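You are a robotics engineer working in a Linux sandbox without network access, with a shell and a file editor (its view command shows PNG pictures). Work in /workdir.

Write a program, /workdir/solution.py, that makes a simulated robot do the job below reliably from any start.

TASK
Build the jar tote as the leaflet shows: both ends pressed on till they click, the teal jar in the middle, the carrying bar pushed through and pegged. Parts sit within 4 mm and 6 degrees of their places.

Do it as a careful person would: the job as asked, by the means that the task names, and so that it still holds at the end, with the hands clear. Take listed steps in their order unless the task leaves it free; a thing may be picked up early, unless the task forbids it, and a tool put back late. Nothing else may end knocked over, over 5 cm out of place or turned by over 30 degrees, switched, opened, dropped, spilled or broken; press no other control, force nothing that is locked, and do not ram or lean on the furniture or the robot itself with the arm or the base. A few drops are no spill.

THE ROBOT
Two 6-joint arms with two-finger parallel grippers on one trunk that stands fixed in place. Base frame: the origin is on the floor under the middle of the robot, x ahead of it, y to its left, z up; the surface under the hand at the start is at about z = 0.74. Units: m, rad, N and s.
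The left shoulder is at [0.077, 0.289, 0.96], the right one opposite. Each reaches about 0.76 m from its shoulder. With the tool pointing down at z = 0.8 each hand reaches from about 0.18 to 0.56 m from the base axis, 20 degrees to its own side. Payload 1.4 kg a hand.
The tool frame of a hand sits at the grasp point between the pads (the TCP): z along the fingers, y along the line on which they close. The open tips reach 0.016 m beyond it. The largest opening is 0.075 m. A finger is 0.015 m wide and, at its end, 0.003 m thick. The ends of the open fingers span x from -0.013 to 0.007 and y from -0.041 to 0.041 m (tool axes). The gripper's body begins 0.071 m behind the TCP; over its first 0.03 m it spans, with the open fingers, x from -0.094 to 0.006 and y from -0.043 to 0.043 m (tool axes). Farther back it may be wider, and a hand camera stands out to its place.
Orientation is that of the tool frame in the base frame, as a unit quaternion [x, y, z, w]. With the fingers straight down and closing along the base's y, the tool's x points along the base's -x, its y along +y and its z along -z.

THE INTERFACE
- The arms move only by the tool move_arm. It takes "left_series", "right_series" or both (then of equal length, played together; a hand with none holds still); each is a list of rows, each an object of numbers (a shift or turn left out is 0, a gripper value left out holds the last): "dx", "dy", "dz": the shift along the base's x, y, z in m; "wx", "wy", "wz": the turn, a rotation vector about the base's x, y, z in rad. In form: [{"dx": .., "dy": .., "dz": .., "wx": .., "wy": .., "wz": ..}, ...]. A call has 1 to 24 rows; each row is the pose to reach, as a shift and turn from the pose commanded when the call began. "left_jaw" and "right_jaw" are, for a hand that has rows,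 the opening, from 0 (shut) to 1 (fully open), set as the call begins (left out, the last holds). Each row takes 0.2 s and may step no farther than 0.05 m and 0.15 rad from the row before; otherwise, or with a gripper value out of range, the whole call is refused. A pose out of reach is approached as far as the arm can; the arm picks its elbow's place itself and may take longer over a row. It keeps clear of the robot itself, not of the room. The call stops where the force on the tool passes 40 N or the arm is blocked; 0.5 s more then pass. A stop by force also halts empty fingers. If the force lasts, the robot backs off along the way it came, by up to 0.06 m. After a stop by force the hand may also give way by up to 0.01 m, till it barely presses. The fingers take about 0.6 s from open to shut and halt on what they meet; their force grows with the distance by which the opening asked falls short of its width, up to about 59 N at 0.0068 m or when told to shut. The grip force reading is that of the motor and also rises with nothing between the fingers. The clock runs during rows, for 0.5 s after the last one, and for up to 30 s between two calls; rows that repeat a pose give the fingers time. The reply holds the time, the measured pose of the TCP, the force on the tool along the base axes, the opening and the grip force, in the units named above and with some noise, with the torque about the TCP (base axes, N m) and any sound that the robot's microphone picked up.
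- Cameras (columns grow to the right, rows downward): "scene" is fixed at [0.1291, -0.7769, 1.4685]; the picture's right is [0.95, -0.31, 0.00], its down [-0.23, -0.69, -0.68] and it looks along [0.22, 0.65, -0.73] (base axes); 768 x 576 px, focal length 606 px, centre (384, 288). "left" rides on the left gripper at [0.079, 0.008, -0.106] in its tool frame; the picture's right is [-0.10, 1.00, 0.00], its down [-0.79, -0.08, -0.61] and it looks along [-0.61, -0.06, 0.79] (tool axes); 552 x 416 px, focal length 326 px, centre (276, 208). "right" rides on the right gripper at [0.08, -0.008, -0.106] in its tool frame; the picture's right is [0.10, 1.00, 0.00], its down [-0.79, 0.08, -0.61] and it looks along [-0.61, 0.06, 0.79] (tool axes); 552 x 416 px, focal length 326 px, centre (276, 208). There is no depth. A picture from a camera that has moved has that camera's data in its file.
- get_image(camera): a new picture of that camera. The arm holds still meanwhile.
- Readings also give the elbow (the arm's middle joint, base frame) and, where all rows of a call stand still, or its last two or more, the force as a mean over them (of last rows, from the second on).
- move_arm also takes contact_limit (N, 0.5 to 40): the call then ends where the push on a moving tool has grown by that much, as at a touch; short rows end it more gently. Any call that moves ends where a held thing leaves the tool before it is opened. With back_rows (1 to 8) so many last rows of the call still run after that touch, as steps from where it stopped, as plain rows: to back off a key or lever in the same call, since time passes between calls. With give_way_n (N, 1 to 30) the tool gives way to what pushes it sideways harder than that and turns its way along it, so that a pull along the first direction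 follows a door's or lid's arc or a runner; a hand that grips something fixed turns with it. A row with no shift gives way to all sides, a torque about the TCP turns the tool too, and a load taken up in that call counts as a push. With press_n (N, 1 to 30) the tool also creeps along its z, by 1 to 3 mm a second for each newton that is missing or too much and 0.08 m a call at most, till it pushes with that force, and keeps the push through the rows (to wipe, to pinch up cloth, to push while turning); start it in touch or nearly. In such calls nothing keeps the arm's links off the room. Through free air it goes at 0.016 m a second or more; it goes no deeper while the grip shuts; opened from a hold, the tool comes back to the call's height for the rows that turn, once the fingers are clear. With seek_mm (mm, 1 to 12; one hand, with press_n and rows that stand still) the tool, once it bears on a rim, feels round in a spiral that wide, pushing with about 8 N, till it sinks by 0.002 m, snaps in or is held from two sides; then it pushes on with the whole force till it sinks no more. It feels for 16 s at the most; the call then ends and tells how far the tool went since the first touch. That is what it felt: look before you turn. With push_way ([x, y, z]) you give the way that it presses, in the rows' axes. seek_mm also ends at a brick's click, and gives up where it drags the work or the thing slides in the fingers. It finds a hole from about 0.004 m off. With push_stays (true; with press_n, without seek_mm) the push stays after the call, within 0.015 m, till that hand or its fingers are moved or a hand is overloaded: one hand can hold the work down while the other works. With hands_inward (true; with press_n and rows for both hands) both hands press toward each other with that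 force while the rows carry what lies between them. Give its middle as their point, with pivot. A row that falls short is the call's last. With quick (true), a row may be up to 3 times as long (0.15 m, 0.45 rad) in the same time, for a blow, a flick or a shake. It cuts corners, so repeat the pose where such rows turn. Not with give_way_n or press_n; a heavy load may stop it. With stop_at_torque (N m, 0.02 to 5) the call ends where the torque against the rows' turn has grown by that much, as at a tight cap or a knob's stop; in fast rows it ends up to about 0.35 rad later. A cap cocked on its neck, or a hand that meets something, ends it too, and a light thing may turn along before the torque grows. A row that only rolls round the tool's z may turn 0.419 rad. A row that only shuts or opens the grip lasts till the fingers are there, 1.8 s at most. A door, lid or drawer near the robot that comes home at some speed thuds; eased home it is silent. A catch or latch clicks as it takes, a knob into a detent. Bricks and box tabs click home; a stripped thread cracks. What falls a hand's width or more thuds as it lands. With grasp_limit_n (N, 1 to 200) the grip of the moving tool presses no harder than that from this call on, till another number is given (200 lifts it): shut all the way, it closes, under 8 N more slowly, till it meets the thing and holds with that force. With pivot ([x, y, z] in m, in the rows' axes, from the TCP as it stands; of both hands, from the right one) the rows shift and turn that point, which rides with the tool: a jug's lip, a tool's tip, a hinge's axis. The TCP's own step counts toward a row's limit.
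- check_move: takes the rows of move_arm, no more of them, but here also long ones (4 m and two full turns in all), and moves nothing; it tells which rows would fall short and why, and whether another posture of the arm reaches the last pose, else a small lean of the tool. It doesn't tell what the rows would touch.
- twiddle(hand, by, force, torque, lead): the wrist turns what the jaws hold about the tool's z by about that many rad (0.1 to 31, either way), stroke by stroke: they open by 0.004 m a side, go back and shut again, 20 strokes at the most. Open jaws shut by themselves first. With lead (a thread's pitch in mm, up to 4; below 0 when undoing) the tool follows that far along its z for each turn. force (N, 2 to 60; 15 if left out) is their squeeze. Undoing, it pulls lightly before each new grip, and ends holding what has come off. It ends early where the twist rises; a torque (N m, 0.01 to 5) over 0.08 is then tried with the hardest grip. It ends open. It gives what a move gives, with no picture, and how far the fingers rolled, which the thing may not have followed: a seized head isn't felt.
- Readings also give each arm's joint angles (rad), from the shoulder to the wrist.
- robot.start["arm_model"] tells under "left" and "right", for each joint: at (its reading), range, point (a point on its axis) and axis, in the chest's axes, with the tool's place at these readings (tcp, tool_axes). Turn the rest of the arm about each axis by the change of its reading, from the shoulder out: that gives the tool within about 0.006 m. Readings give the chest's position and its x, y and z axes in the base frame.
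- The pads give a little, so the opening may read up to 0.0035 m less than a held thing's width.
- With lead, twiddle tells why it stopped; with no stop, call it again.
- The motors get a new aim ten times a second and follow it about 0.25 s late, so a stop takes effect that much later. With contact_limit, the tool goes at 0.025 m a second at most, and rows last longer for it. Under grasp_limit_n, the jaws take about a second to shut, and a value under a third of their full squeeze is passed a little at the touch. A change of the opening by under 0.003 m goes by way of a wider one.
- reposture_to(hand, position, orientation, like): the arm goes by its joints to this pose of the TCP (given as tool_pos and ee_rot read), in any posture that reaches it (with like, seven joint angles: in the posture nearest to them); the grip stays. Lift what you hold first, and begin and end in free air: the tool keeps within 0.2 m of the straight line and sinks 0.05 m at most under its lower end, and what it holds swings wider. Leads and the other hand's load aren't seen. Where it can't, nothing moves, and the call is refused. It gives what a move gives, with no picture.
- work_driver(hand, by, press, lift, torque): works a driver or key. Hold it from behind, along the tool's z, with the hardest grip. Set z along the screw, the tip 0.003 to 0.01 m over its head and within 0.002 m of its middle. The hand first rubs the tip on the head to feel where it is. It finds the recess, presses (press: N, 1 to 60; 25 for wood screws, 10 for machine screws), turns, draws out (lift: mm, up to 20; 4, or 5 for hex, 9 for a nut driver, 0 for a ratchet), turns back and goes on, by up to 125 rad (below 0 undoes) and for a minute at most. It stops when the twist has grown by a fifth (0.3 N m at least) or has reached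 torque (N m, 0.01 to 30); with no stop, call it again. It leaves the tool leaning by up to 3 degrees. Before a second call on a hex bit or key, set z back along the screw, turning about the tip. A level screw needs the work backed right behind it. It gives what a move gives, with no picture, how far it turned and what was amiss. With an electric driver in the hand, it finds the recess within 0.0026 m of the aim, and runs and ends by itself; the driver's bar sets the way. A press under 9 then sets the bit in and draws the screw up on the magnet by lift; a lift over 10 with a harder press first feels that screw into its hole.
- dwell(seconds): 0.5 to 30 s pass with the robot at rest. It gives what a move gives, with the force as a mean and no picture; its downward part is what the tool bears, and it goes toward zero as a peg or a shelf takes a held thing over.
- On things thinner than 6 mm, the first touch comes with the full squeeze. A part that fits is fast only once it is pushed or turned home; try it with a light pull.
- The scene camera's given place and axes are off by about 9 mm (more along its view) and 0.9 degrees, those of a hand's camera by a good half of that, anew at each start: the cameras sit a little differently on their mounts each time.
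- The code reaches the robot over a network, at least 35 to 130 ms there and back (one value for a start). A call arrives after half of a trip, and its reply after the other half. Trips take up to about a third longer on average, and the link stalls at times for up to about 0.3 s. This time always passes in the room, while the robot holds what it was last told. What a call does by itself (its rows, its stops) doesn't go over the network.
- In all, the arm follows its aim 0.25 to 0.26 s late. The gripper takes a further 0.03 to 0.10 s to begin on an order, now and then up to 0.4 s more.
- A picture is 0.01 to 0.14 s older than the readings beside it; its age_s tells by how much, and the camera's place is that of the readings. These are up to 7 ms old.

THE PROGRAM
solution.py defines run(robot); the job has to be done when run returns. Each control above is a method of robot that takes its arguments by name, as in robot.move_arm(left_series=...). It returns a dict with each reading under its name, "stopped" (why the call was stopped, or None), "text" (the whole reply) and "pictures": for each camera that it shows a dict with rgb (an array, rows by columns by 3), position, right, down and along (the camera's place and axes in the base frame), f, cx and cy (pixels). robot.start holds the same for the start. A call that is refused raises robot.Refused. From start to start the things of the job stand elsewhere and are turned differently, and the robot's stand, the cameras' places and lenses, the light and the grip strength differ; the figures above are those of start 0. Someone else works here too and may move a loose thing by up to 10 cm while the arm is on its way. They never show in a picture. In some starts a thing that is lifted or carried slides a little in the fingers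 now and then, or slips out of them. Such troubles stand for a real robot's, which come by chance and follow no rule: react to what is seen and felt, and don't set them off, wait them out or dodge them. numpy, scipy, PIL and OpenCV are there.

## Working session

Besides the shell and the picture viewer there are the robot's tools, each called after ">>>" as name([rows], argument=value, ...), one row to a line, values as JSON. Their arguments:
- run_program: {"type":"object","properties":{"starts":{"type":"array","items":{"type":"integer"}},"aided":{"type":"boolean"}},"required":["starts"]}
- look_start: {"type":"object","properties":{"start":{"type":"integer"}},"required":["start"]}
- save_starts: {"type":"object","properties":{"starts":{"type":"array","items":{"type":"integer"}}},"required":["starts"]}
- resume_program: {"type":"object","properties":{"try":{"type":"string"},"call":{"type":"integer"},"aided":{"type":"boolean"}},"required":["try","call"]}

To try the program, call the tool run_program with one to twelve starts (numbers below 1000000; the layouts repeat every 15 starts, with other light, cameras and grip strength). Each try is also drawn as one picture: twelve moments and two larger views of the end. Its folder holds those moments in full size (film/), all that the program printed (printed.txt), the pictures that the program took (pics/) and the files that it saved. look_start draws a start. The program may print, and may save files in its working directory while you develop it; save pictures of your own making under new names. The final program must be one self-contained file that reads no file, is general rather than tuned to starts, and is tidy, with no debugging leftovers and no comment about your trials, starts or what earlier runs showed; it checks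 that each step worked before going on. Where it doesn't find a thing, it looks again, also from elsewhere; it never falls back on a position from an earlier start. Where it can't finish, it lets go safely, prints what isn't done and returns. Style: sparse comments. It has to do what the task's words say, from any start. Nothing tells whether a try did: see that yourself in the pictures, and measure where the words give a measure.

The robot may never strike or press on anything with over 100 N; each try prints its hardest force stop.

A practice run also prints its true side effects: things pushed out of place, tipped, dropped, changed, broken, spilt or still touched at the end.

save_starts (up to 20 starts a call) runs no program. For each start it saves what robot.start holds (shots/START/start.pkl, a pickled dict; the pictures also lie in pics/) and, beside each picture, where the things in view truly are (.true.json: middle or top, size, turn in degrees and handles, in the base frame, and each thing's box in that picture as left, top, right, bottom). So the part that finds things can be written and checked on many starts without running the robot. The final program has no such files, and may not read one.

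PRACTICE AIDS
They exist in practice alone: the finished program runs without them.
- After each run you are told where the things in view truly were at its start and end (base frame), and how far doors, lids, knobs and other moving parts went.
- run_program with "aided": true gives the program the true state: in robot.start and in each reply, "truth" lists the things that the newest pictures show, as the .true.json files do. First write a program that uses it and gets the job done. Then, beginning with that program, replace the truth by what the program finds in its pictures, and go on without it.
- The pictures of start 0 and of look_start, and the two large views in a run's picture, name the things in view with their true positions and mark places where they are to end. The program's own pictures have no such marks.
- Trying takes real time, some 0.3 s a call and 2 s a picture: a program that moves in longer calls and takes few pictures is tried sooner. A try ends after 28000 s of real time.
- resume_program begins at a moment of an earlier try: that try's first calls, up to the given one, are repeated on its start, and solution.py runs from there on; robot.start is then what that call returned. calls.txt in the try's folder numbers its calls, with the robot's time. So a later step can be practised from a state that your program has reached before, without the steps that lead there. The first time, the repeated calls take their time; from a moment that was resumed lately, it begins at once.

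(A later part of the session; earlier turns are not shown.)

```bash
cd /workdir; cat src/e_arm.py
```

```text
# ---------------------------------------------------------------- what is believed, and how surely

def doubt(shift, turn):
    """Six standard deviations from millimetres and degrees."""
    return np.r_[np.broadcast_to(shift, 3) * MM, np.broadcast_to(turn, 3) * DEG]


class Belief:
    """One Kalman filter over the errors of both arms, their cameras and all things."""

    def __init__(self):
        self.P = np.zeros((0, 0))
        self.members = []

    def join(self, member, sigma):
        member.slot = np.arange(len(sigma)) + len(self.P)
        self.P = np.pad(self.P, (0, len(sigma)))
        self.members.append(member)
        self.loosen(member.slot, sigma)

    def leave(self, member):
        self.members.remove(member)
        self.P = np.delete(np.delete(self.P, member.slot, 0), member.slot, 1)
        for each in self.members:
            each.slot = each.slot - len(member.slot) * (each.slot > member.slot[0])

    def loosen(self, slot, sigma, keep=1.0):
        self.P[slot] *= keep
        self.P[:, slot] *= keep
        root = np.diag(sigma) if np.ndim(sigma) == 1 else sigma
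        self.P[np.ix_(slot, slot)] += root @ root.T

    def sway(self, member):
        """How the errors twist a member about the base origin."""
        H = np.zeros((6, len(self.P)))
        while member is not None:
            H[:, member.slot] += member.sway()
            member = member.parent
        return H

    def between(self, member, other):
        """How the errors twist a member as the other one has it."""
        return adjoint(inv(other.pose())) @ (self.sway(member) - self.sway(other))

    def spread(self, member, other):
        H = self.between(member, other)
        return H @ self.P @ H.T

    def learn(self, member, other, seen, information, pull=0):
        """Takes in that the member lies at the pose seen from the other, or off it as pull says."""
        total = np.zeros(len(self.P))
        for _ in range(3):
            H = self.between(member, other)
            miss = unscrew(seen @ inv(member.pose()) @ other.pose())
            gain = self.P @ H.T @ np.linalg.inv(np.eye(6) + information @ H @ self.P @ H.T)
            step = gain @ (information @ (miss + H @ total) + pull) - total
            total += step
            for each in self.members:
                each.correct(step[each.slot])
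            if abs(step).max() < 0.004:
                break
        self.P -= gain @ information @ H @ self.P
        self.P = (self.P + self.P.T) / 2

    def attach(self, thing, parent):
        twist, T = self.sway(thing) - self.sway(parent), thing.pose()
        thing.parent, thing.place = parent, T if parent is None else inv(parent.pose()) @ T
        self.restate(thing.slot, np.linalg.solve(thing.sway(), twist))

    def restate(self, slot, rows):
        change = np.eye(len(self.P))
        change[slot] = rows
        self.P = change @ self.P @ change.T


class Thing:
    """A body whose place is given in its parent: the table (None), a hand or another thing."""

    def __init__(self, kind, shape, place, parent=None):
        self.kind, self.shape, self.place, self.parent = kind, shape, place, parent
        self.hits = self.misses = 0
        self.site, self.askew = None, False

    def pose(self):
        return self.place if self.parent is None else self.parent.pose() @ self.place

    def middle(self):
        return carry(self.pose(), self.shape.middle)

    def sway(self):
        frame = pose(carry(self.place, self.shape.middle))
        return adjoint(frame if self.parent is None else self.parent.pose() @ frame)

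    def correct(self, step):
        if step.any():
            self.place = shifted(turned(self.place, step[3:], carry(self.place, self.shape.middle)), step[:3])


class Camera:
    def __init__(self, name, picture, arm=None):
        self.name, self.parent, self.lens = name, arm, Lens(picture)
        self.given = self.place = camera_pose(picture) if arm is None else inv(arm.chain.first) @ camera_pose(picture)
        self.table = table_tone(picture)

    def pose(self):
        return self.place if self.parent is None else self.parent.pose() @ self.place

    def sway(self):
        return adjoint(self.pose())

    def correct(self, step):
        self.place = self.place @ screw(step)


# ---------------------------------------------------------------- the arms

ROW = ("dx", "dy", "dz", "wx", "wy", "wz")
WIDEST = 0.075
STIFFNESS = np.array([80, 80, 80, 10, 10, 10])
TRAIL = np.array([5, 3, 4.5, 5.5, 5.5, 5.5]) * 0.001
TRAIL_BY_WEIGHT = np.array([0, 1.2, 1, 3.5, 10, 0]) * 0.001
PLAY = 0.003
FINEST = 0.0008
ARM_BALLS = 16
STRAY = 0.002
# About how far each joint moves the hand, in metres a radian.
LEVERS = np.array([0.4, 0.4, 0.35, 0.22, 0.2, 0.15])


class Arm:
    """Moves in true joint angles, which differ from the readings by errors that the belief learns."""

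    def __init__(self, robot, hand, belief):
        self.robot, self.hand, self.belief = robot, hand, belief
        self.chain = Chain(robot.start, hand)
        self.parent = self.held = None
        self.reply, self.heard = robot.start, ""
        self.opening = robot.start[hand + "_grip_width"]
        self.read = self.aim = self.chain.solve(self.chain.first)
        self.side, self.shunned = np.zeros(6), []
        self.rest = np.array([0 if hand == "left" else -0.8, -0.35, 0.45, -0.5, 0, 0])
        # Rows: joint offsets, sag under weight, play in the gears, the unexplained rest, base and tool offsets.
        self.errors = np.zeros((6, 6))
        self.errors[0] = np.array([0, 0.4, -0.3, 0, 0, 0]) * DEG
        self.errors[1] = np.array([0, 0.06, 0.03, 0.3, 0.5, 0]) * DEG
        self.errors[2] = np.array([-2.5, 0, 0, -0.5, -1, -1]) * 0.001
        self.errors[4, 4], self.now = -DEG, None
        self.errors[4, [0, 2]] = gap(self.pose(), self.chain.first)[[0, 2]] + MM
        belief.join(self, np.r_[np.array([0.4, 0.5, 0.5, 2.2, 1.3, 2.2, 0, 0.08, 0.12, 0.3, 0.5, 0.3]) * DEG,
                                np.array([1, 0.5, 0.5, 1.5, 1.5, 2]) * 0.001, np.full(6, STRAY),
                                doubt((2, 2.5, 1.5), (0.2, 0.4, 0.3)), doubt((0.7, 0.3, 1.5), 0.2)])
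        # The readings are zeroed so that the tool starts near its read place, whatever the joints' offsets.
        drift = (adjoint(pose(-self.chain.first[:3, 3])) @ belief.sway(self))[[0, 2]]
        drift[:, self.slot[24:27]] *= -1
        belief.restate(self.slot[[24, 26]], -drift)
        self.camera = Camera(hand, robot.start["pictures"][hand], self)
        belief.join(self.camera, doubt((4, 5, 6), 0.4))
        # For each joint, how far the command lies off the reading: on average, and more while it moves.
        self.trail = np.c_[np.zeros(6), TRAIL]
        self.trail_doubt = np.tile(np.diag([0.005, 0.002]) ** 2, (6, 1, 1))
        self.correct(np.zeros(36))

    def correct(self, step):
        self.errors = self.errors + step.reshape(6, 6)
        self.now = None

    def factors(self, read, side):
        return np.stack(np.broadcast_arrays(1, self.chain.weight(read), side, 1), -2)

    def state(self):
        if self.now is None:
            factors = self.factors(self.read, self.side)
            q = self.read + (factors * self.errors[:4]).sum(0)
            self.now = q, self.tool(q), factors
        return self.now

    def joints(self):
        return self.state()[0]

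    def pose(self):
        return self.state()[1]

    def base(self):
        foot = pose(self.chain.points[0])
        return foot @ screw(self.errors[4]) @ inv(foot)

    def tool(self, q):
        return self.base() @ self.chain.tool(q) @ screw(self.errors[5])

    def solve(self, T):
        return self.chain.solve(inv(self.base()) @ T @ screw(-self.errors[5]))

    def room(self, q):
        """How far, in rad, the joints stay from their limits and the elbow from straight."""
        read = q - self.errors[0]
        fore = self.chain.points[3] - self.chain.points[2]
        bend = q[..., 2] + np.arctan2(fore[0], fore[2])
        room = np.minimum(np.minimum(read - self.chain.low, self.chain.high - read).min(-1), (bend - 0.2) / 2)
        return np.nan_to_num(np.minimum(room, 1.4 - abs(q[..., 4])), nan=-1)

    def sway(self):
        q, T, factors = self.state()
        twists = adjoint(self.base()) @ self.chain.twists(q)
        return np.hstack([twists * row for row in factors] + [adjoint(pose(self.chain.points[0])), adjoint(T)])

    def balls(self, q, opening):
        """Balls that fill the arm and then the hand, at each of the joint angles q."""
        frames, p = self.base() @ self.chain.links(q), self.chain.points
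        hand = hand_balls(round(opening / MM))
        parts = [(frames[:, 1], np.linspace(p[1], p[2], 6), 0.052),
                 (frames[:, 2], np.linspace(p[2] + 0.055 * EZ, p[3], 6), 0.038),
                 (frames[:, 3], p[4] + np.array([(0.05, 0, 0.01), (0.07, 0, 0.01), (0, 0, 0), (0, 0, 0.045)]), 0.037),
                 (frames[:, 5] @ self.chain.home @ screw(self.errors[5]), hand[:, :3], hand[:, 3])]
        found = []
        for T, centres, radius in parts:
            centres = centres @ T[:, :3, :3].transpose(0, 2, 1) + T[:, None, :3, 3]
            found.append(np.dstack([centres, np.broadcast_to(radius, centres.shape[:2])]))
        return np.concatenate(found, 1)

    def note(self, T):
        read = self.chain.solve(T)
        if np.isnan(read).any():
            return
        change = read - self.read
        keep = np.exp(-norm(change) / 0.5)
        self.belief.loosen(self.slot[18:24], np.full(6, STRAY * np.sqrt(1 - keep ** 2)), keep)
        self.errors[3] *= keep
        self.side = np.clip(self.side + change / PLAY, -1, 1)
        self.read, self.now = read, None

    def send(self, rows, jaw=None, **options):
        options[self.hand + "_series"] = [dict(zip(ROW, map(float, row))) for row in rows]
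        if jaw is not None:
            options[self.hand + "_jaw"] = float(np.clip(jaw / WIDEST, 0, 1))
        try:
            self.reply = self.robot.move_arm(**options)
        except self.robot.Refused as refusal:
            raise Trouble(f"the {self.hand} arm refused a move: {refusal}") from None
        self.opening = self.reply[self.hand + "_grip_width"]
        self.heard += str(self.reply.get("heard") or "")
        self.note(pose(self.reply[self.hand + "_tool_pos"],
                       Rotation.from_quat(self.reply[self.hand + "_ee_rot"]).as_matrix()))

    def grip(self, opening, **options):
        self.send(np.zeros((5, 6)), opening, **options)

    def leading(self, goals, ways):
        """The command that brings the joints to these readings when they come the given ways."""
        return goals + self.trail[:, 0] + (self.trail[:, 1] + TRAIL_BY_WEIGHT * abs(self.chain.weight(goals))) * ways

    def halt(self, path):
        """The robot has cut a move short. Where it met a fixed thing, that posture is shunned from now on."""
        self.aim = self.read if self.reply["stopped"] else self.leading(self.read, self.side)
        self.trail_doubt[:, 0, 0] += 0.01 ** 2
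        if "robot's body" in self.reply["text"] or "was blocked" in self.reply["text"]:
            ahead = path[norm(path - self.joints()).argmin():][:3][-1]
            self.shunned.append(self.joints() + 0.1 * unit(ahead - self.joints()))
        raise Trouble(f"the {self.hand} arm was stopped: {self.reply['stopped'] or 'out of reach'}")

    def drive(self, path, push=None, free=True, jaw=None):
        """Follows true joint angles, one set a row, leading each joint by what its friction takes.

        push holds for each row a force and torque, about the base origin, that the tool is to exert.
        """
        if np.isnan(path).any():
            raise Trouble(f"out of the {self.hand} arm's reach")
        steps = np.diff(path, axis=0, prepend=self.joints()[None])
        ways = np.array(list(itertools.accumulate(steps / FINEST, lambda a, b: np.clip(a + b, -1, 1),
                                                  initial=np.zeros(6)))[1:])
        sides = np.where(abs(ways) > 0.9, ways, self.side)
        goals = path - (self.factors(path - self.errors[0], sides) * self.errors[:4]).sum(-2)
        aims = self.leading(goals, ways)
        if push is not None:
            aims += np.einsum("nij,ni->nj", self.chain.twists(path), push) / STIFFNESS
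        aims = np.r_[self.aim[None], aims]
        tools = self.chain.tool(aims)
        rows = [max(norm(step[:3]) / 0.042, norm(step[3:]) / 0.13) for step in map(gap, tools, tools[1:])]
        rows[0] = max(rows[0], abs(aims[1] - aims[0]).sum() / 0.07)
        aims = np.concatenate([np.linspace(a, b, int(count) + 2)[1:] for a, b, count in zip(aims, aims[1:], rows)])
        for first in range(0, len(aims), 20):
            chunk, origin = aims[first:first + 20], self.chain.tool(self.aim)
            self.send([gap(origin, T) for T in self.chain.tool(chunk)], jaw)
            self.aim = chunk[-1]
            if self.reply["stopped"] or "out of reach" in self.reply["text"]:
                self.halt(path)
        self.side, self.now = np.where(abs(ways[-1]) > 0.9, sides[-1], self.side), None
        self.trail_doubt[:, 0, 0] += 0.001 ** 2 + (0.002 * min(norm(steps).sum(), 1)) ** 2
        if free:
            terms = np.c_[np.ones(6), ways[-1]] * (abs(ways[-1]) > 0.9)[:, None]
            miss = np.clip(goals[-1] - self.read, -0.04, 0.04)
            lever = np.einsum("jab,jb->ja", self.trail_doubt, terms)
            gain = lever / ((lever * terms).sum(1, keepdims=True) + 0.004 ** 2)
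            self.trail += gain * miss[:, None]
            self.trail_doubt -= gain[:, :, None] * lever[:, None]

    def line(self, start, goal, pace=0.03, last=0.002):
        """Joint angles along a straight joint move, eased at both ends; pace is in metres a row."""
        step = gap(self.tool(start), self.tool(goal))
        length = max(norm(step[:3]), 0.3 * norm(step[3:]), 0.35 * abs(goal - start).max(), 1e-6)
        marks, stride = [length], last
        while marks[-1] > stride:
            marks.append(marks[-1] - stride)
            stride = min(1.7 * stride, pace, max(marks[-1] / 2, min(0.012, pace)))
        return start + np.outer(marks[::-1], goal - start) / length

    def follow(self, way, jaw=None):
        legs = [self.line(a, b, last=0.008) for a, b in zip(way[:-2], way[1:-1])] + [self.line(*way[-2:])]
        self.drive(np.concatenate(legs), jaw=jaw)

    def straight(self, start, goal, pace=0.01, last=0.001):
        """Joint angles along a straight move of the tool."""
        first, second = self.solve(start), self.solve(goal)
        if np.isnan([first, second]).any():
            raise Trouble(f"out of the {self.hand} arm's reach")
        shares = (self.line(first, second, pace, last) - first) @ (second - first) / max(norm(second - first) ** 2, 1e-18)
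        return self.solve(np.array([stepped(start, share * gap(start, goal)) for share in shares]))
```

```bash
cd /workdir; cat src/f_world.py
```

```text
# ---------------------------------------------------------------- the room: looking and moving in it

STOCK = {"floor": 1, "stand": 1, "end": 2, "slat": 4, "bar": 1, "block": 1, "teal jar": 1, "jar": 2, "peg": 2}
FAR = 0.04
PLATFORM = Shape().box(-200, 160, -460, 460, 0, 132, BLACK).done(0.1)
POLE = Shape().lathe([(42, 0), (42, 900)], BLACK, -40, 0, 12).done(0.3)
LEAFLET = Shape().loft([[(0, y, 0), (200, y, 275), (300, y, 0)] for y in (-330, 330)], WHITE).done(0.1)
WALL = Shape().box(-500, 1000, 0, 300, 0, 900, WHITE).done(0.3)
CLEAR_SIGHT = unit((-0.32, 0, 1))


def trace(*a):
    pass


def sound(found):
    return found.count >= 10 and found.support > 0.5 and found.support + found.colour > 1.0


def unsure(spread, points, way):
    """The largest standard deviation that a spread of twists gives any of the points; along the way it counts less."""
    levers = (np.eye(3) - 0.7 * np.outer(way, way)) @ np.array([np.c_[np.eye(3), -skew(point)] for point in points])
    return np.sqrt(np.linalg.eigvalsh(levers @ spread @ levers.transpose(0, 2, 1)).max())


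class World:
    def __init__(self, robot):
        self.robot, self.belief, self.rng = robot, Belief(), np.random.default_rng(1)
        self.arms = [Arm(robot, hand, self.belief) for hand in HANDS]
        self.scene = Camera("scene", robot.start["pictures"]["scene"])
        self.belief.join(self.scene, doubt((7, 7, 12), 0.8))
        self.things = []
        self.wall, self.leaflet = 0.44, (0.6, -0.07)
        self.green = np.zeros(GRID.shape[:2], bool)

    def other(self, arm):
        return self.arms[arm is self.arms[0]]

    def add(self, kind, place, sigma):
        thing = Thing(kind, SHAPES[kind], place)
        self.belief.join(thing, sigma)
        self.things.append(thing)
        return thing

    def forget(self, thing):
        self.things.remove(thing)
        self.belief.leave(thing)

    def lose(self, thing):
        """A thing is not where it was. One that carries others is kept, but may be anywhere near."""
        if self.riders(thing):
            self.belief.loosen(thing.slot, doubt((40, 40, 0.15), (0.05, 0.05, 12)), keep=0)
            thing.hits = 0
            for each in [thing] + self.riders(thing):
                each.misses = 0
        else:
            self.forget(thing)

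    def seat(self, thing, site):
        """A seat holds a part more exactly than pictures show it, except in the ways that it leaves free."""
        usual = doubt(1.5, 1.5)
        share = site.snug ** 2 / (site.snug ** 2 + usual ** 2)
        middle = pose(thing.shape.middle)
        thing.site, thing.place = site, stepped(site.goal @ middle, share * site.offset(thing)) @ inv(middle)
        self.belief.loosen(thing.slot, usual * np.sqrt(share), keep=0)

    def all(self, kind):
        return [thing for thing in self.things if thing.kind == kind]

    def riders(self, thing, apart=()):
        """The parts that sit in a thing, and those that sit in them."""
        direct = [part for part in self.things if part.parent is thing and part not in apart]
        return direct + [rider for part in direct for rider in self.riders(part, apart)]

    def robot_parts(self, camera, eye):
        """The solids and balls of the robot as a camera at the pose eye has them."""
        solids, balls, back = [], [], inv(eye)
        for arm in self.arms:
            own = arm is camera.parent
            tool = inv(camera.place) if own else back @ arm.pose()
            solids += [(fingers(round(arm.opening / MM)), tool, MM), (PALM, tool, 2 * MM)]
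            if not own:
                balls.append(arm.balls(arm.joints()[None], arm.opening)[0, :ARM_BALLS + 9])
        balls = np.concatenate(balls)
        return solids, np.c_[carry(back, balls[:, :3]), balls[:, 3]]

    def stage(self, thing, eye, parts, apart=()):
        """A thing with its riders as a camera at the pose eye has it: its shape, its pose and what may hide it."""
        back, members = inv(eye), [thing] + self.riders(thing, apart)
        whole = Cluster([(each.shape, inv(thing.pose()) @ each.pose()) for each in members]) if members[1:] else thing.shape
        solids = parts[0] + [(other.shape, back @ other.pose(), 0.7 * MM) for other in self.things if other not in members]
        centres = np.array([carry(T, shape.middle) for shape, T, _ in solids + [(whole, back @ thing.pose(), 0)]])
        radii = np.array([shape.radius for shape, _, _ in solids] + [whole.radius + 0.02])
        cones = np.arcsin(np.minimum(radii / norm(centres), 1)) + np.pi * (radii > norm(centres))
        angles = np.arccos(np.clip(unit(centres) @ unit(centres[-1]), -1, 1))
        near = (angles < cones + cones[-1]) & (norm(centres) - radii < norm(centres[-1]) + radii[-1])
        return whole, back @ thing.pose(), ([solid for solid, keep in zip(solids, near) if keep], parts[1])

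    def picture(self, camera):
        picture = self.robot.get_image(camera=camera.name)["pictures"][camera.name]
        if camera.parent is not None:
            camera.parent.note(camera_pose(picture) @ inv(camera.given))
        view = View(picture, camera.table)
        view.covered = view.silhouette(*self.robot_parts(camera, camera.pose()))
        return view

    def slack(self, thing):
        """How far a thing may have gone unnoticed, along its parent's axes; one column a way."""
        if thing.parent is None:
            ways = doubt((8, 8, 5 * thing.askew), (5 * thing.askew, 5 * thing.askew, 6))
        elif thing.parent in self.arms:
            ways = doubt((5, 0.3, 5), (0.5, 6, 0.5))
        elif thing.kind == "end":
            return np.array([[0.0855, 0, 0, 0, 1, 0]]).T * 3 * DEG
        elif thing.site is not None and thing.site.name == "bar":
            ways = doubt(0.5, 0.2)
        else:
            ways = doubt(3, 3)
        lengthwise = {"slat": 0.015, "bar": 0.025}.get(thing.kind, 0) * (1 if thing.site is None else 0.25)
        return np.c_[np.diag(ways), np.r_[lengthwise * thing.place[:3, 0], 0, 0, 0]]

    def vagueness(self, thing, camera, point=None):
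        """How unsure it is, across the line of sight, where a camera has a point that goes with a thing."""
        X = carry(inv(camera.pose()), thing.middle() if point is None else point)
        across = skew(unit(X)) @ np.c_[np.eye(3), -skew(X)]
        return np.sqrt(np.trace(across @ self.belief.spread(thing, camera) @ across.T))

    def sight(self, view, camera, thing, focus):
        """Looks for one thing where it is expected. None if it is out of sight, else whether it is there."""
        eye = camera.pose()
        shape, expected, blockers = self.stage(thing, eye, self.robot_parts(camera, eye), focus)
        spread = self.belief.spread(thing, camera)
        if self.vagueness(thing, camera) > 0.008:
            if STOCK[thing.kind] > 1 and self.vagueness(self.all("floor")[0], camera, thing.middle()) > 0.008:
                return None
            found = max((view.find(shape, expected, spread, blockers, self.rng) for _ in range(3)),
                        key=lambda found: found.support * (found.count > 20))
            share = found.count / view.whole(shape, found.pose)
            if found.support < 0.7 or (share < 0.4 and not (thing in focus and found.support > 0.85 and found.count > 50)):
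                return None if share < 0.6 else False
        else:
            found = view.find(shape, expected, spread, blockers, self.rng)
        if found.count < 14:
            return None
        plain = found.count > min(100, 0.3 * view.whole(shape, found.pose))
        if plain and (thing in focus or found.support < 0.7):
            own = thing.parent is not None and thing.parent is camera.parent
            least = 0.8 if thing.parent in self.arms and not own else 0.68
            for scale in (1,) if sound(found) else (1, 1, 2, 3) if own else (1, 1, 1):
                slack = scale * adjoint(inv(eye)) @ thing.sway() @ self.slack(thing)
                wide = view.find(shape, expected, spread + slack @ slack.T, blockers, self.rng)
                gain = (wide.support - found.support) * min(wide.count, found.count)
                if sound(wide) and wide.support > least and gain > max(7, 0.06 * found.count) and wide.count > 0.6 * found.count:
                    trace('   wide', thing.kind, '%.2f %d -> %.2f %d' % (found.support, found.count, wide.support, wide.count), gap(found.pose, wide.pose))
                    self.belief.loosen(thing.slot, scale * self.slack(thing))
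                    found = wide
                    break
        thing.score = found[3:]
        if not sound(found):
            return False if plain else None
        self.belief.loosen(thing.slot, self.slack(thing)[:, :6] / 120)
        self.accept(thing, camera, found)
        return True

    def accept(self, thing, camera, found):
        """Learns from a sighting, allowing for the shape itself being a little unsure."""
        frame = adjoint(found.pose @ pose(thing.shape.middle))
        sigma = 0.12 * MM * np.r_[np.ones(3), np.ones(3) / thing.shape.radius]
        share = np.linalg.inv(np.eye(6) + found.information @ (frame * sigma ** 2) @ frame.T)
        self.belief.learn(thing, camera, found.pose, share @ found.information, share @ found.pull)

    def check(self, view, camera, things, focus=()):
        """Corrects the belief by a picture, the things that show most first; returns those that it confirms."""
        eye, seen, sizes = camera.pose(), [], {}
        parts = self.robot_parts(camera, eye)
        for thing in things:
            riding = thing.parent in self.things and thing not in focus
            if not riding and view.frames(carry(inv(eye) @ thing.pose(), thing.shape.probes)).sum() + len(self.riders(thing)) > 0:
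                sizes[thing] = len(view.outline(*self.stage(thing, eye, parts, focus), 8).points)
        for thing in sorted(filter(sizes.get, sizes), key=sizes.get, reverse=True):
            there = self.sight(view, camera, thing, focus)
            if there:
                thing.hits, thing.misses = thing.hits + 1, 0
                seen.append(thing)
            elif there is not None:
                thing.misses += 1
        return seen

    def look(self, camera, *focus):
        near = [thing for thing in self.things if any(
            norm(thing.middle() - other.middle()) < 0.1 + thing.shape.radius for other in focus)]
        return self.check(self.picture(camera), camera, near, focus)

    def see_fingers(self, arm, view):
        """The fingers in their own camera's picture tell how it sits on the hand."""
        shape = fingers(round(arm.opening / MM))
        spread = self.belief.spread(arm, arm.camera)
        found = view.find(shape, inv(arm.camera.place), spread, ([], np.zeros((0, 4))), self.rng)
        if found.support > 0.6:
            self.belief.learn(arm, arm.camera, found.pose, found.information / 2, found.pull / 2)

    def aimed(self, arm, eyes, targets, rolls):
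        """Tool poses that put a hand's camera at the eyes, with the targets clear of the fingers."""
        sight = unit(targets - eyes)
        side = unit(np.cross(EZ, sight))
        side = side * np.cos(rolls)[:, None] + np.cross(sight, side) * np.sin(rolls)[:, None]
        T = np.tile(np.eye(4), (len(eyes), 1, 1))
        T[:, :3, :3] = np.dstack([np.cross(side, sight), side, sight]) @ np.array([np.cross(EY, CLEAR_SIGHT), EY, CLEAR_SIGHT])
        T[:, :3, 3] = eyes - T[:, :3, :3] @ arm.camera.place[:3, 3]
        return T

    def bare(self, points):
        """Whether points lie over the part of the table that has been seen to be free of strange things."""
        columns, rows = np.moveaxis(np.round((points - GRID[0, 0]) / 0.01).astype(int)[..., :2], -1, 0)
        inner = cv2.erode(cv2.dilate(self.green.astype(np.uint8), np.ones((3, 3))), np.ones((7, 7)), borderValue=0)
        return inner[np.clip(rows, 0, len(inner) - 1), np.clip(columns, 0, inner.shape[1] - 1)] > 0

    def spare(self, points, radius, skip, moved=None):
        """The distance from each ball to the things and the furniture."""
        solids = [(thing.shape, (moved or {}).get(thing, thing.pose())) for thing in self.things if thing not in skip]
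        solids += [(PLATFORM, pose(TABLE * EZ)), (POLE, pose(TABLE * EZ)), (WALL, pose((0, self.wall, TABLE))),
                   (LEAFLET, pose((*self.leaflet, TABLE)))]
        room = np.full(len(points), FAR)
        for shape, T in solids:
            near = np.nonzero(points[:, 2] - radius < carry(T, shape.corners)[:, 2].max() + FAR)[0]
            local = carry(inv(T), points[near])
            box = norm(np.maximum(np.maximum(shape.low - local, local - shape.high), 0))
            close = box - radius[near] < room[near]
            if close.any():
                near, box = near[close], box[close]
                apart = shape.apart(local[close])
                room[near] = np.minimum(room[near], np.where(box > 0, np.maximum(apart, box), apart) - radius[near])
        return room

    def clearance(self, arm, q, opening, skip=(), load=None, lofty=False, moved=None):
        """The least distance from an arm and its load to all else, for each row of joint angles."""
        balls = arm.balls(q, opening)
        balls[:, :ARM_BALLS, 3] += 0.008
        hand, upper = balls[:, ARM_BALLS:ARM_BALLS + 28, None], balls[:, None, :4]
        limits = [2 * (norm(hand[..., :3] - upper[..., :3]) - hand[..., 3] - upper[..., 3] - 0.004).min((1, 2))]
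        limits += [norm((q - posture) * LEVERS) - 0.02 for posture in arm.shunned]
        if load is not None:
            tools = arm.tool(q) @ load.place
            probes = load.shape.probes @ tools[:, :3, :3].transpose(0, 2, 1) + tools[:, None, :3, 3]
            limits.append((norm(probes[:, :, None] - balls[:, None, :12, :3]) - balls[:, None, :12, 3]).min((1, 2)) + 0.01)
            balls = np.concatenate([balls, np.dstack([probes, np.zeros(probes.shape[:2])])], 1)
        points, radius = balls[..., :3].reshape(-1, 3), balls[..., 3].ravel()
        height = points[:, 2] - radius - TABLE
        room = np.minimum(0.28 * height if lofty else height + 0.003, self.spare(points, radius, [arm.held, *skip], moved))
        other = self.other(arm)
        theirs = other.balls((moved or {}).get(other, other.joints())[None], other.opening)[0]
        for group in np.split(theirs, [6, 12, ARM_BALLS + 5]):
            centre = group[:, :3].mean(0)
            near = np.nonzero(norm(points - centre) - radius < (norm(group[:, :3] - centre) + group[:, 3]).max() + FAR)[0]
            apart = (cdist(points[near], group[:, :3]) - group[:, 3]).min(1)
            room[near] = np.minimum(room[near], apart - radius[near] - 0.012)
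        return np.min([room.reshape(len(q), -1).min(1)] + limits, 0)

    def stations(self, arm, ends):
        """Joint angles to travel by: raised and drawn-back copies of the ends, and poses all over the table."""
        base, poses = arm.chain.points[0], []
        for T in arm.tool(ends):
            inward = unit((base - T[:3, 3]) * (1, 1, 0))
            poses += [shifted(T, up * EZ + back * inward) for up in (0.04, 0.08, 0.13, 0.2) for back in (0, 0.04, 0.1)]
            poses += [shifted(T, -back * T[:3, 2]) for back in (0.04, 0.1)]
            poses += [stepped(T, self.rng.normal(size=6) * doubt(40, 12) + np.r_[0.07 * EZ, 0, 0, 0]) for _ in range(12)]
        for _ in range(90):
            turn, out, high, lean, spin = self.rng.uniform((-1.3, 0.2, 0.93, 0, -2), (1.3, 0.45, 1.15, 1.1, 2))
            R = rot(EZ * turn) @ rot(-EY * lean) @ rot(EZ * spin) @ arm.chain.home[:3, :3]
            poses.append(pose((base[0] + out * np.cos(turn), base[1] + out * np.sin(turn), high), R))
        q = arm.solve(np.array(poses))
        q = np.r_[q, ends[0] + np.array([[1, 0, 0, 0, 0, 0], [0, 0, 0, 0, 0, 1], [1, 0, 0, 0, 0, 1]]) * (ends[1] - ends[0])]
        return q[arm.room(q) > 0.04]

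    def route(self, arm, goal, opening):
        """Joint angles to pass on the way to the goal; the margin asked for grows away from both ends."""
        ends = np.array([arm.joints(), goal])

        def spare(q):
            return self.clearance(arm, q, opening, load=arm.held, lofty=True)

        def clear(q, margin):
            allowed = (least + 5 * margin * cdist(q * LEVERS, ends * LEVERS)).min(1)
            return spare(q) >= np.minimum(margin, allowed)

        def snag(a, b, margin):
            q = np.linspace(a, b, int(norm((b - a) * LEVERS) / 0.012) + 3)[1:-1]
            for some in np.split(q[np.argsort(np.arange(len(q)) % 4, kind="stable")], [(len(q) + 3) // 4]):
                tight = some[~clear(some, margin)] if len(some) else some
                if len(tight):
                    return tight[len(tight) // 2]
            return None

        least = np.minimum(spare(ends), 0.02) - 0.0025
        if snag(*ends, 0.025) is None:
            return ends
        for margin in (0.025, 0.016, 0.016, 0.009, 0.009):
            nodes = self.stations(arm, ends)
            nodes = np.r_[ends, nodes[clear(nodes, margin)]]
            lengths, known = cdist(nodes * LEVERS, nodes * LEVERS), set()
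            cost = lengths + 0.06
            for _ in range(150):
                before = dijkstra(cost, indices=1, return_predecessors=True)[1]
                if before[0] < 0:
                    break
                way = [0]
                while way[-1] != 1:
                    way.append(before[way[-1]])
                for a, b in zip(way, way[1:]):
                    tight = None if (a, b) in known else snag(nodes[a], nodes[b], margin)
                    if tight is not None:
                        # Other legs that pass close by are likely to be blocked as well.
                        far = norm((nodes - tight) * LEVERS)
                        foot = (far[:, None] ** 2 - far ** 2 + lengths ** 2) / (2 * lengths + 1e-9)
                        past = far[:, None] ** 2 - foot ** 2 + (foot - np.clip(foot, 0, lengths)) ** 2
                        cost += 0.15 * np.exp(-past / 0.035 ** 2) * (cost > 0)
                        cost[a, b] = cost[b, a] = 0
                        break
                    known.add((a, b))
                else:
                    return nodes[way]
        return None

    def go(self, arm, goal, jaw=None):
        """Takes an arm through free air to the joint angles; the other one makes way if it must."""
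        if arm.room(goal) < 0:
            raise Trouble(f"out of the {arm.hand} arm's reach")
        opening = arm.opening if jaw is None else jaw
        way = self.route(arm, goal, opening)
        if way is None and abs(self.other(arm).joints() - self.other(arm).rest).max() > 0.1:
            self.park(self.other(arm))
            way = self.route(arm, goal, opening)
        if way is None:
            raise Trouble(f"no way for the {arm.hand} arm")
        arm.follow(way, jaw)

    def park(self, arm):
        if abs(arm.joints() - arm.rest).max() > 0.1 and not (arm.held and arm.held.site):
            way = self.route(arm, arm.rest, arm.opening)
            if way is None:
                raise Trouble(f"the {arm.hand} arm is hemmed in")
            arm.follow(way)

    def telling(self, camera, eye, thing, apart):
        """The information on a thing's twist about the base origin that a picture from eye would give."""
        parts, lens = self.robot_parts(camera, eye), camera.lens
        shape, T, blockers = self.stage(thing, eye, parts, apart)
        outline = lens.outline(shape, T, blockers)
        if outline.rim.sum() < 20:
            return np.zeros((6, 6))
        # A dark rim does not show against dark things behind it.
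        dark = [(other.shape, inv(eye) @ other.pose(), 0) for other in self.all("floor") + self.all("bar") if other is not thing]
        shows = (outline.paint != DARK) | ~outline.rim
        beyond = 3 * (carry(T, outline.points) + np.pad(outline.normal, ((0, 0), (0, 1))) * MM)
        shows[~shows] = lens.sees(beyond[~shows], (parts[0] + dark, parts[1]))
        back = adjoint(inv(eye))
        return back.T @ lens.evidence(outline, T, shows)[0] @ back * shows.mean()

    def watch(self, watcher, thing, base, points, way, sweep, nearest=0.1):
        """Takes a free hand's camera to where it best tells how a thing lies to a base, clear of the other's sweep."""
        arm, rng, count = self.other(watcher), self.rng, 3000
        turn, rise, far, roll = rng.uniform((-np.pi, 0.1, 0.11, -2.5), (np.pi, 1.2, 0.33, 2.5), (count, 4)).T
        targets = rng.dirichlet(np.ones(len(points)), count) @ points
        eyes = targets + far[:, None] * np.c_[np.cos(turn) * np.cos(rise), np.sin(turn) * np.cos(rise), np.sin(rise)]
        q = watcher.solve(self.aimed(watcher, eyes, targets + rng.normal(size=(count, 3)) * 0.12 * far[:, None], roll))
        q = q[(watcher.room(q) > 0.08) & (cdist(eyes, points).min(1) > nearest)][:400]
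        for joints in sweep:
            if len(q):
                q = q[self.clearance(watcher, q, watcher.opening, lofty=True, moved={arm: joints}) > 0.018]
        H = self.belief.sway(thing) - self.belief.sway(base)
        around = adjoint(pose(points.mean(0)))
        spread = H @ self.belief.P @ H.T + (around * doubt(0.6, 0.2) ** 2) @ around.T
        loose = np.linalg.inv((around * doubt(3, 0.5) ** 2) @ around.T)
        scores = []
        for T in watcher.tool(q[:50]):
            held, fixed = (self.telling(watcher.camera, T @ watcher.camera.place, each, [thing]) for each in (thing, base))
            between = held @ np.linalg.solve(held + fixed + loose, fixed + loose)
            scores.append(unsure(np.linalg.solve(np.eye(6) + spread @ between, spread), points, way))
        trace('watch', len(q), np.sort(scores)[:4] / MM)
        for best in np.argsort(scores)[:3]:
            route = self.route(watcher, q[best], watcher.opening)
            if route is not None:
                watcher.follow(route)
                return watcher.camera
        return None

    def examine(self, watcher, thing, *others):
        """Looks at a thing, and at others that show, from where it is best seen."""
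        floor, = self.all("floor")
        points = carry(thing.pose(), thing.shape.probes[:2])
        self.watch(watcher, thing, floor, points, 0 * EZ, [self.other(watcher).joints()], 0.17)
        return thing in self.look(watcher.camera, thing, floor, *others)
```

```bash
cd /workdir; cat src/g_find.py
```

```text
# ---------------------------------------------------------------- finding the things

ROUND = ("jar", "teal jar", "peg")
HOLDERS = {"end": "stand", "peg": "block"}
# How each kind may lie on the table; the first way is the upright one.
RESTS = {kind: [np.eye(4)] for kind in SHAPES}
RESTS["end"].append(pose((-0.085, 0, 0.008), rot(EY * np.pi / 2)))
RESTS["slat"].append(pose((0, 0.014, 0.006), rot(EX * np.pi / 2)))
RESTS["bar"] = [pose(0.008 * EZ), pose(0.008 * EZ, rot(EX * np.pi / 2))]
RESTS["jar"] += [pose((-0.03, 0, 0.025), rot(EY * np.pi / 2)), pose(0.06 * EZ, rot(EY * np.pi))]
RESTS["teal jar"] = RESTS["jar"]
RESTS["peg"] += [pose((-0.026, 0, 0.007), rot(EY * np.pi / 2)), pose(0.0522 * EZ, rot(EY * np.pi))]
WORK_AREA = np.array([(0.17, -0.62), (0.7, 0.52)])
# Shoulder, elbow and wrist for looking at the near, middle and far part of the table.
GAZES = np.array([(-0.11, 0.3, -0.14), (-0.12, 0.14, -0.22), (0.02, -0.04, -0.34)])


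def overlap(a, b, depth=0.002):
    if norm(a.middle() - b.middle()) > a.shape.radius + b.shape.radius:
        return False
    if {a.kind, b.kind} == {"peg", "block"} and abs(a.pose()[2, 3] - b.pose()[2, 3]) > 0.004:
        return False
    return any((second.shape.distance(carry(inv(second.pose()) @ first.pose(), first.shape.dots[:200])) < -depth).any()
               or norm(first.middle() - second.middle()) < 0.008 for first, second in ((a, b), (b, a)))


def leeway(kind, place, askew):
    """How far from a guess a thing may lie, one column a way; askew is 0 for one that lies flat, and up to 1."""
    ways = np.diag(doubt((35, 35, 0.15 + 20 * askew), (0.05 + 14 * askew, 0.05 + 14 * askew, 14)))
    if kind in ROUND:
        ways[3:] -= np.outer(place[:3, 2], place[:3, 2]) @ ways[3:]
    return ways


def lowest(shape, T):
    return carry(T, shape.corners)[:, 2].min()


def levelled(thing):
    """The nearest pose in which a thing rests flat on the table."""
    T = thing.pose()
    up = T[2, :3]
    faces = [EZ * np.sign(up[2]), unit(up * (1, 1, 0))] if thing.kind in ROUND else np.diag(np.sign(up))
    T = turned(T, np.cross(T[:3, :3] @ max(faces, key=up.dot), EZ), thing.middle())
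    return shifted(T, (TABLE - lowest(thing.shape, T)) * EZ)


class Scout:
    """Finds the things that the world lacks, and how far the free table reaches."""

    def __init__(self, world):
        self.world, self.mirages = world, []

    def lacking(self):
        return [kind for kind, count in STOCK.items() if len(self.world.all(kind)) < count]

    def seeds(self, view, eye, known):
        """The pixels over the work area that show none of the known things."""
        u = np.dstack(np.meshgrid(*(np.arange(0, n, 4) for n in view.size))).reshape(-1, 2)
        rays = view.rays(u) @ eye[:3, :3].T
        spots = eye[:2, 3] + rays[:, :2] * (TABLE + 0.02 - eye[2, 3]) / np.minimum(rays[:, 2:], -1e-3)
        area = ((spots > WORK_AREA[0]) & (spots < WORK_AREA[1])).all(1).reshape(view.size[::-1] // 4)
        known = view.silhouette([(thing.shape, inv(eye) @ thing.pose(), 0) for thing in known])
        return cv2.resize(area.astype(np.uint8), tuple(view.size)) * (1 - view.covered) * (1 - known)

    def guesses(self, view, eye, kind, effort):
        """Where a thing may be: upright; with some effort also lying; with more also leaning on other things."""
        world, shape = self.world, SHAPES[kind]
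        rests = RESTS[kind][:1 + effort]
        if effort > 1 and kind in GRASPS:
            tilts = [pose(R=rot(world.rng.normal(size=3) * (0.15, 0.25, 0))) @ rest for rest in rests[:2] + 2 * rests[:2][-1:]]
            rests = rests + [shifted(T, (world.rng.uniform(0, 0.025) - lowest(shape, T)) * EZ) for T in tilts]
        bare = self.seeds(view, eye, world.things)
        anywhere = self.seeds(view, eye, world.all(kind)) if effort > 1 else bare
        return [place for i, rest in enumerate(rests) for place in
                view.guesses(shape, rest, eye, anywhere if i > 3 else bare, world.rng)[:STOCK.get(kind, 1) + 3]]

    def candidates(self, view, camera, kind, effort):
        """Sightings of new things of a kind, the best first; each with its merit, its guess and how askew it may be."""
        world, shape, eye = self.world, SHAPES[kind], camera.pose()
        parts, found, sway = world.robot_parts(camera, eye), [], world.belief.spread(None, camera)
        places = [(holder.pose() @ pose(seat), True) for holder in world.all(HOLDERS.get(kind)) for seat in SEATS[kind]]
        for place, sunk in places + [(place, False) for place in self.guesses(view, eye, kind, effort)]:
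            trial = Thing(kind, shape, place)
            leaning = kind in GRASPS and not sunk and (effort > 1 or (effort and self.crowded(trial)))
            if self.taken(trial, world.all(kind) if leaning else world.things):
                continue
            blockers, fits = world.stage(trial, eye, parts)[2], []
            for askew in range(1 + leaning):
                own = adjoint(inv(eye)) @ trial.sway() @ leeway(kind, place, askew) * (0.05 if sunk else 1)
                start = fits[0].pose if fits and fits[0].support > 0.7 else inv(eye) @ place
                fits.append(view.find(shape, start, own @ own.T + sway, blockers, world.rng, within=3 + 3 * askew))
            askew = 1 if fits[-1].support > fits[0].support + 0.04 else 0.25 * leaning
            fit = fits[askew == 1]
            trial.place, share = eye @ fit.pose, fit.count / view.whole(shape, fit.pose) + 0.3 * sunk
            merit = max(min(fit.support - 0.78, (share - 0.75) / 2) * (fit.count >= 15 or np.nan),
                        fit.support - 0.92 if share > 0.55 and fit.count > 50 else -1)
            merit -= 0.1 * any(norm(trial.middle() - spot) < 0.025 for name, spot in self.mirages if name == kind)
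            if (merit > -0.15 and fit.colour > 0.35 and (lowest(shape, trial.place) > TABLE - 0.015 or not leaning)
                    and self.on_table(view, eye, trial, blockers)):
                found.append((merit, fit, place, askew))
        return sorted(found, key=lambda each: -each[1].support - 0.3 * each[1].colour - 0.2 * each[0])

    def crowded(self, trial):
        return self.world.spare(carry(trial.pose(), trial.shape.probes), np.zeros(48), [trial]).min() < 0.02

    def taken(self, trial, things):
        return any(thing.shape.radius > 0.6 * trial.shape.radius and overlap(trial, thing) for thing in things)

    def on_table(self, view, eye, trial, blockers):
        """Whether the table shows round a thing's foot, as it does not round one drawn on the leaflet."""
        ring = carry(trial.pose(), trial.shape.probes) + circle(0.012, 0, sides=48)
        X = carry(inv(eye), ring * (1, 1, 0) + TABLE * EZ)
        X = X[view.sees(X, (blockers[0] + [(trial.shape, inv(eye) @ trial.pose(), MM)], blockers[1]))]
        return len(X) < 8 or likeness(view.sample(view.tones, view.project(X)), GREEN).mean() > 0.3

    def discover(self, view, camera, kind, effort, ease):
        world = self.world
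        for merit, sighting, place, askew in self.candidates(view, camera, kind, effort):
            trial = Thing(kind, SHAPES[kind], camera.pose() @ sighting.pose)
            if merit < -ease or len(world.all(kind)) == STOCK.get(kind) or self.taken(trial, world.things):
                continue
            for smaller in [thing for thing in world.things if overlap(trial, thing) and thing.parent is None]:
                world.forget(smaller)
            thing = world.add(kind, place, leeway(kind, place, askew))
            thing.askew = askew > 0
            world.accept(thing, camera, sighting)
            trace('found', kind, thing.middle(), thing.pose()[2, :3], '%.2f %.2f %d merit %.2f' % (*sighting[3:], merit), askew)
            if kind == "full stand":
                return self.unpack(thing)

    def verify(self, thing):
        """Looks at a thing from close by, and from other sides till it is clear how it lies, or that it is not there."""
        world, seen = self.world, 0
        floor, = world.all("floor")
        free = [arm for arm in world.arms if arm.held is None]
        watcher = min(free, key=lambda arm: norm(arm.chain.points[0] - thing.middle()))
        world.park(world.other(watcher))
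        for _ in range(3):
            seen += world.examine(watcher, thing)
            vague = unsure(world.belief.spread(thing, floor), carry(inv(floor.pose()) @ thing.pose(), thing.shape.probes[:2]), 0 * EZ)
            if thing.misses > seen or (seen > thing.askew and vague < 0.003):
                break
        trace('verified', thing.kind, seen, thing.misses, vague / MM, thing.middle(), thing.pose()[2, :3])
        if thing.misses > seen:
            self.mirages.append((thing.kind, thing.middle()))
            return world.lose(thing)
        thing.hits += 1
        if thing.askew:
            self.level(thing)

    def level(self, thing):
        """A thing that is seen to lie nearly flat on the table does so exactly."""
        flat_pose, probes = levelled(thing), thing.shape.probes
        off = (carry(thing.pose(), probes) - carry(flat_pose, probes))[:, 2]
        if off.max() < 0.004 or not self.crowded(thing):
            there = adjoint(pose(-thing.middle()))
            information = there.T @ np.diag(np.array([0, 0, 1, 1, 1, 0]) / doubt(0.2, 0.1) ** 2) @ there
            self.world.belief.learn(thing, None, flat_pose, information)
            thing.askew = False

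    def unpack(self, stand):
        stand.kind, stand.shape = "stand", SHAPES["stand"]
        for seat in SEATS["end"]:
            end = self.world.add("end", pose(seat), doubt((1, 3, 0.3), (0.1, 1, 0.5)))
            end.parent = stand
            self.world.belief.attach(end, None)

    def scan(self, camera, effort=0):
        world, ease = self.world, 0.04 * min(max(effort - 1, 0), 1)
        view = world.picture(camera)
        world.check(view, camera, world.things, world.all("slat") + world.all("bar"))
        for thing in [thing for thing in world.things if thing.parent is None and thing.misses > min(thing.hits, 2)]:
            world.lose(thing)
        if not world.all("floor"):
            self.discover(view, camera, "floor", 0, ease)
        if not world.all("floor") or world.vagueness(world.all("floor")[0], camera) > 0.008:
            return view
        if not world.all("stand") and not world.all("end"):
            self.discover(view, camera, "full stand", 0, ease + 0.08)
        for kind in self.lacking():
            if effort or kind not in ("stand", "end"):
                self.discover(view, camera, kind, effort, ease)
        if camera.parent is not None:
            X = carry(inv(camera.pose()), GRID)
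            world.green |= view.frames(X) & (view.sample(view.paint_map(GREEN, 4), view.project(X) / 2) > 0.6)
        return view

    def bounds(self):
        """Puts the wall where the table's green ends on the left, and the leaflet where it ends ahead."""
        world, x, y = self.world, GRID[0, :, 0], GRID[:, 0, 1]
        for thing in world.things:
            world.green |= thing.shape.distance(carry(inv(thing.pose()), GRID.reshape(-1, 3))).reshape(len(y), -1) < 0.03
        world.wall = np.median(np.where(world.green, y[:, None], 0).max(0)[(x > 0.25) & (x < 0.5)]) + 0.01
        reach = np.where(world.green, x, 0).max(1)
        bands = np.lib.stride_tricks.sliding_window_view(reach[y < 0.3], 40)
        first = np.sort(bands, 1)[:, -12:].mean(1).argmin()
        world.leaflet = np.percentile(bands[first], 60) + 0.005, y[first + 20]

    def viewpoints(self, first, stray):
        """Takes the free hands' cameras over the table, and yields one at each stop."""
        world = self.world
        for arm in (first, world.other(first)):
            turns = (0.6, -0.25) if arm.hand == "right" else (-0.7, 0.0)
            for turn, gazes in zip(turns, (GAZES[[1, 2, 0]], GAZES) if arm.held is None else ()):
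                world.park(world.other(arm))
                for gaze in gazes:
                    aside = world.rng.uniform(-stray, stray, 6) * (0.25, 0.05, 0, 0, 0.15, 0.5)
                    world.go(arm, np.r_[turn, gaze, 0, 0] + aside, jaw=0.02)
                    yield arm.camera
                if turn > 0.5:
                    yield world.scene

    def survey(self):
        for camera in self.viewpoints(self.world.arms[1], 0):
            self.scan(camera)
        self.bounds()

    def search(self, first, rounds):
        """Looks from ever new places till each thing is known and has been seen again."""
        world = self.world
        for again in range(rounds):
            for camera in self.viewpoints(first, 1):
                self.scan(camera, 1 + again)
                self.verify_new()
                if not self.lacking() and all(thing.hits for thing in world.things):
                    return

    def verify_new(self):
        world = self.world
        for thing in [thing for thing in world.things if not thing.hits and thing.kind in GRASPS]:
            if thing in world.things and thing.parent is None and any(floor.hits for floor in world.all("floor")):
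                self.verify(thing)
```

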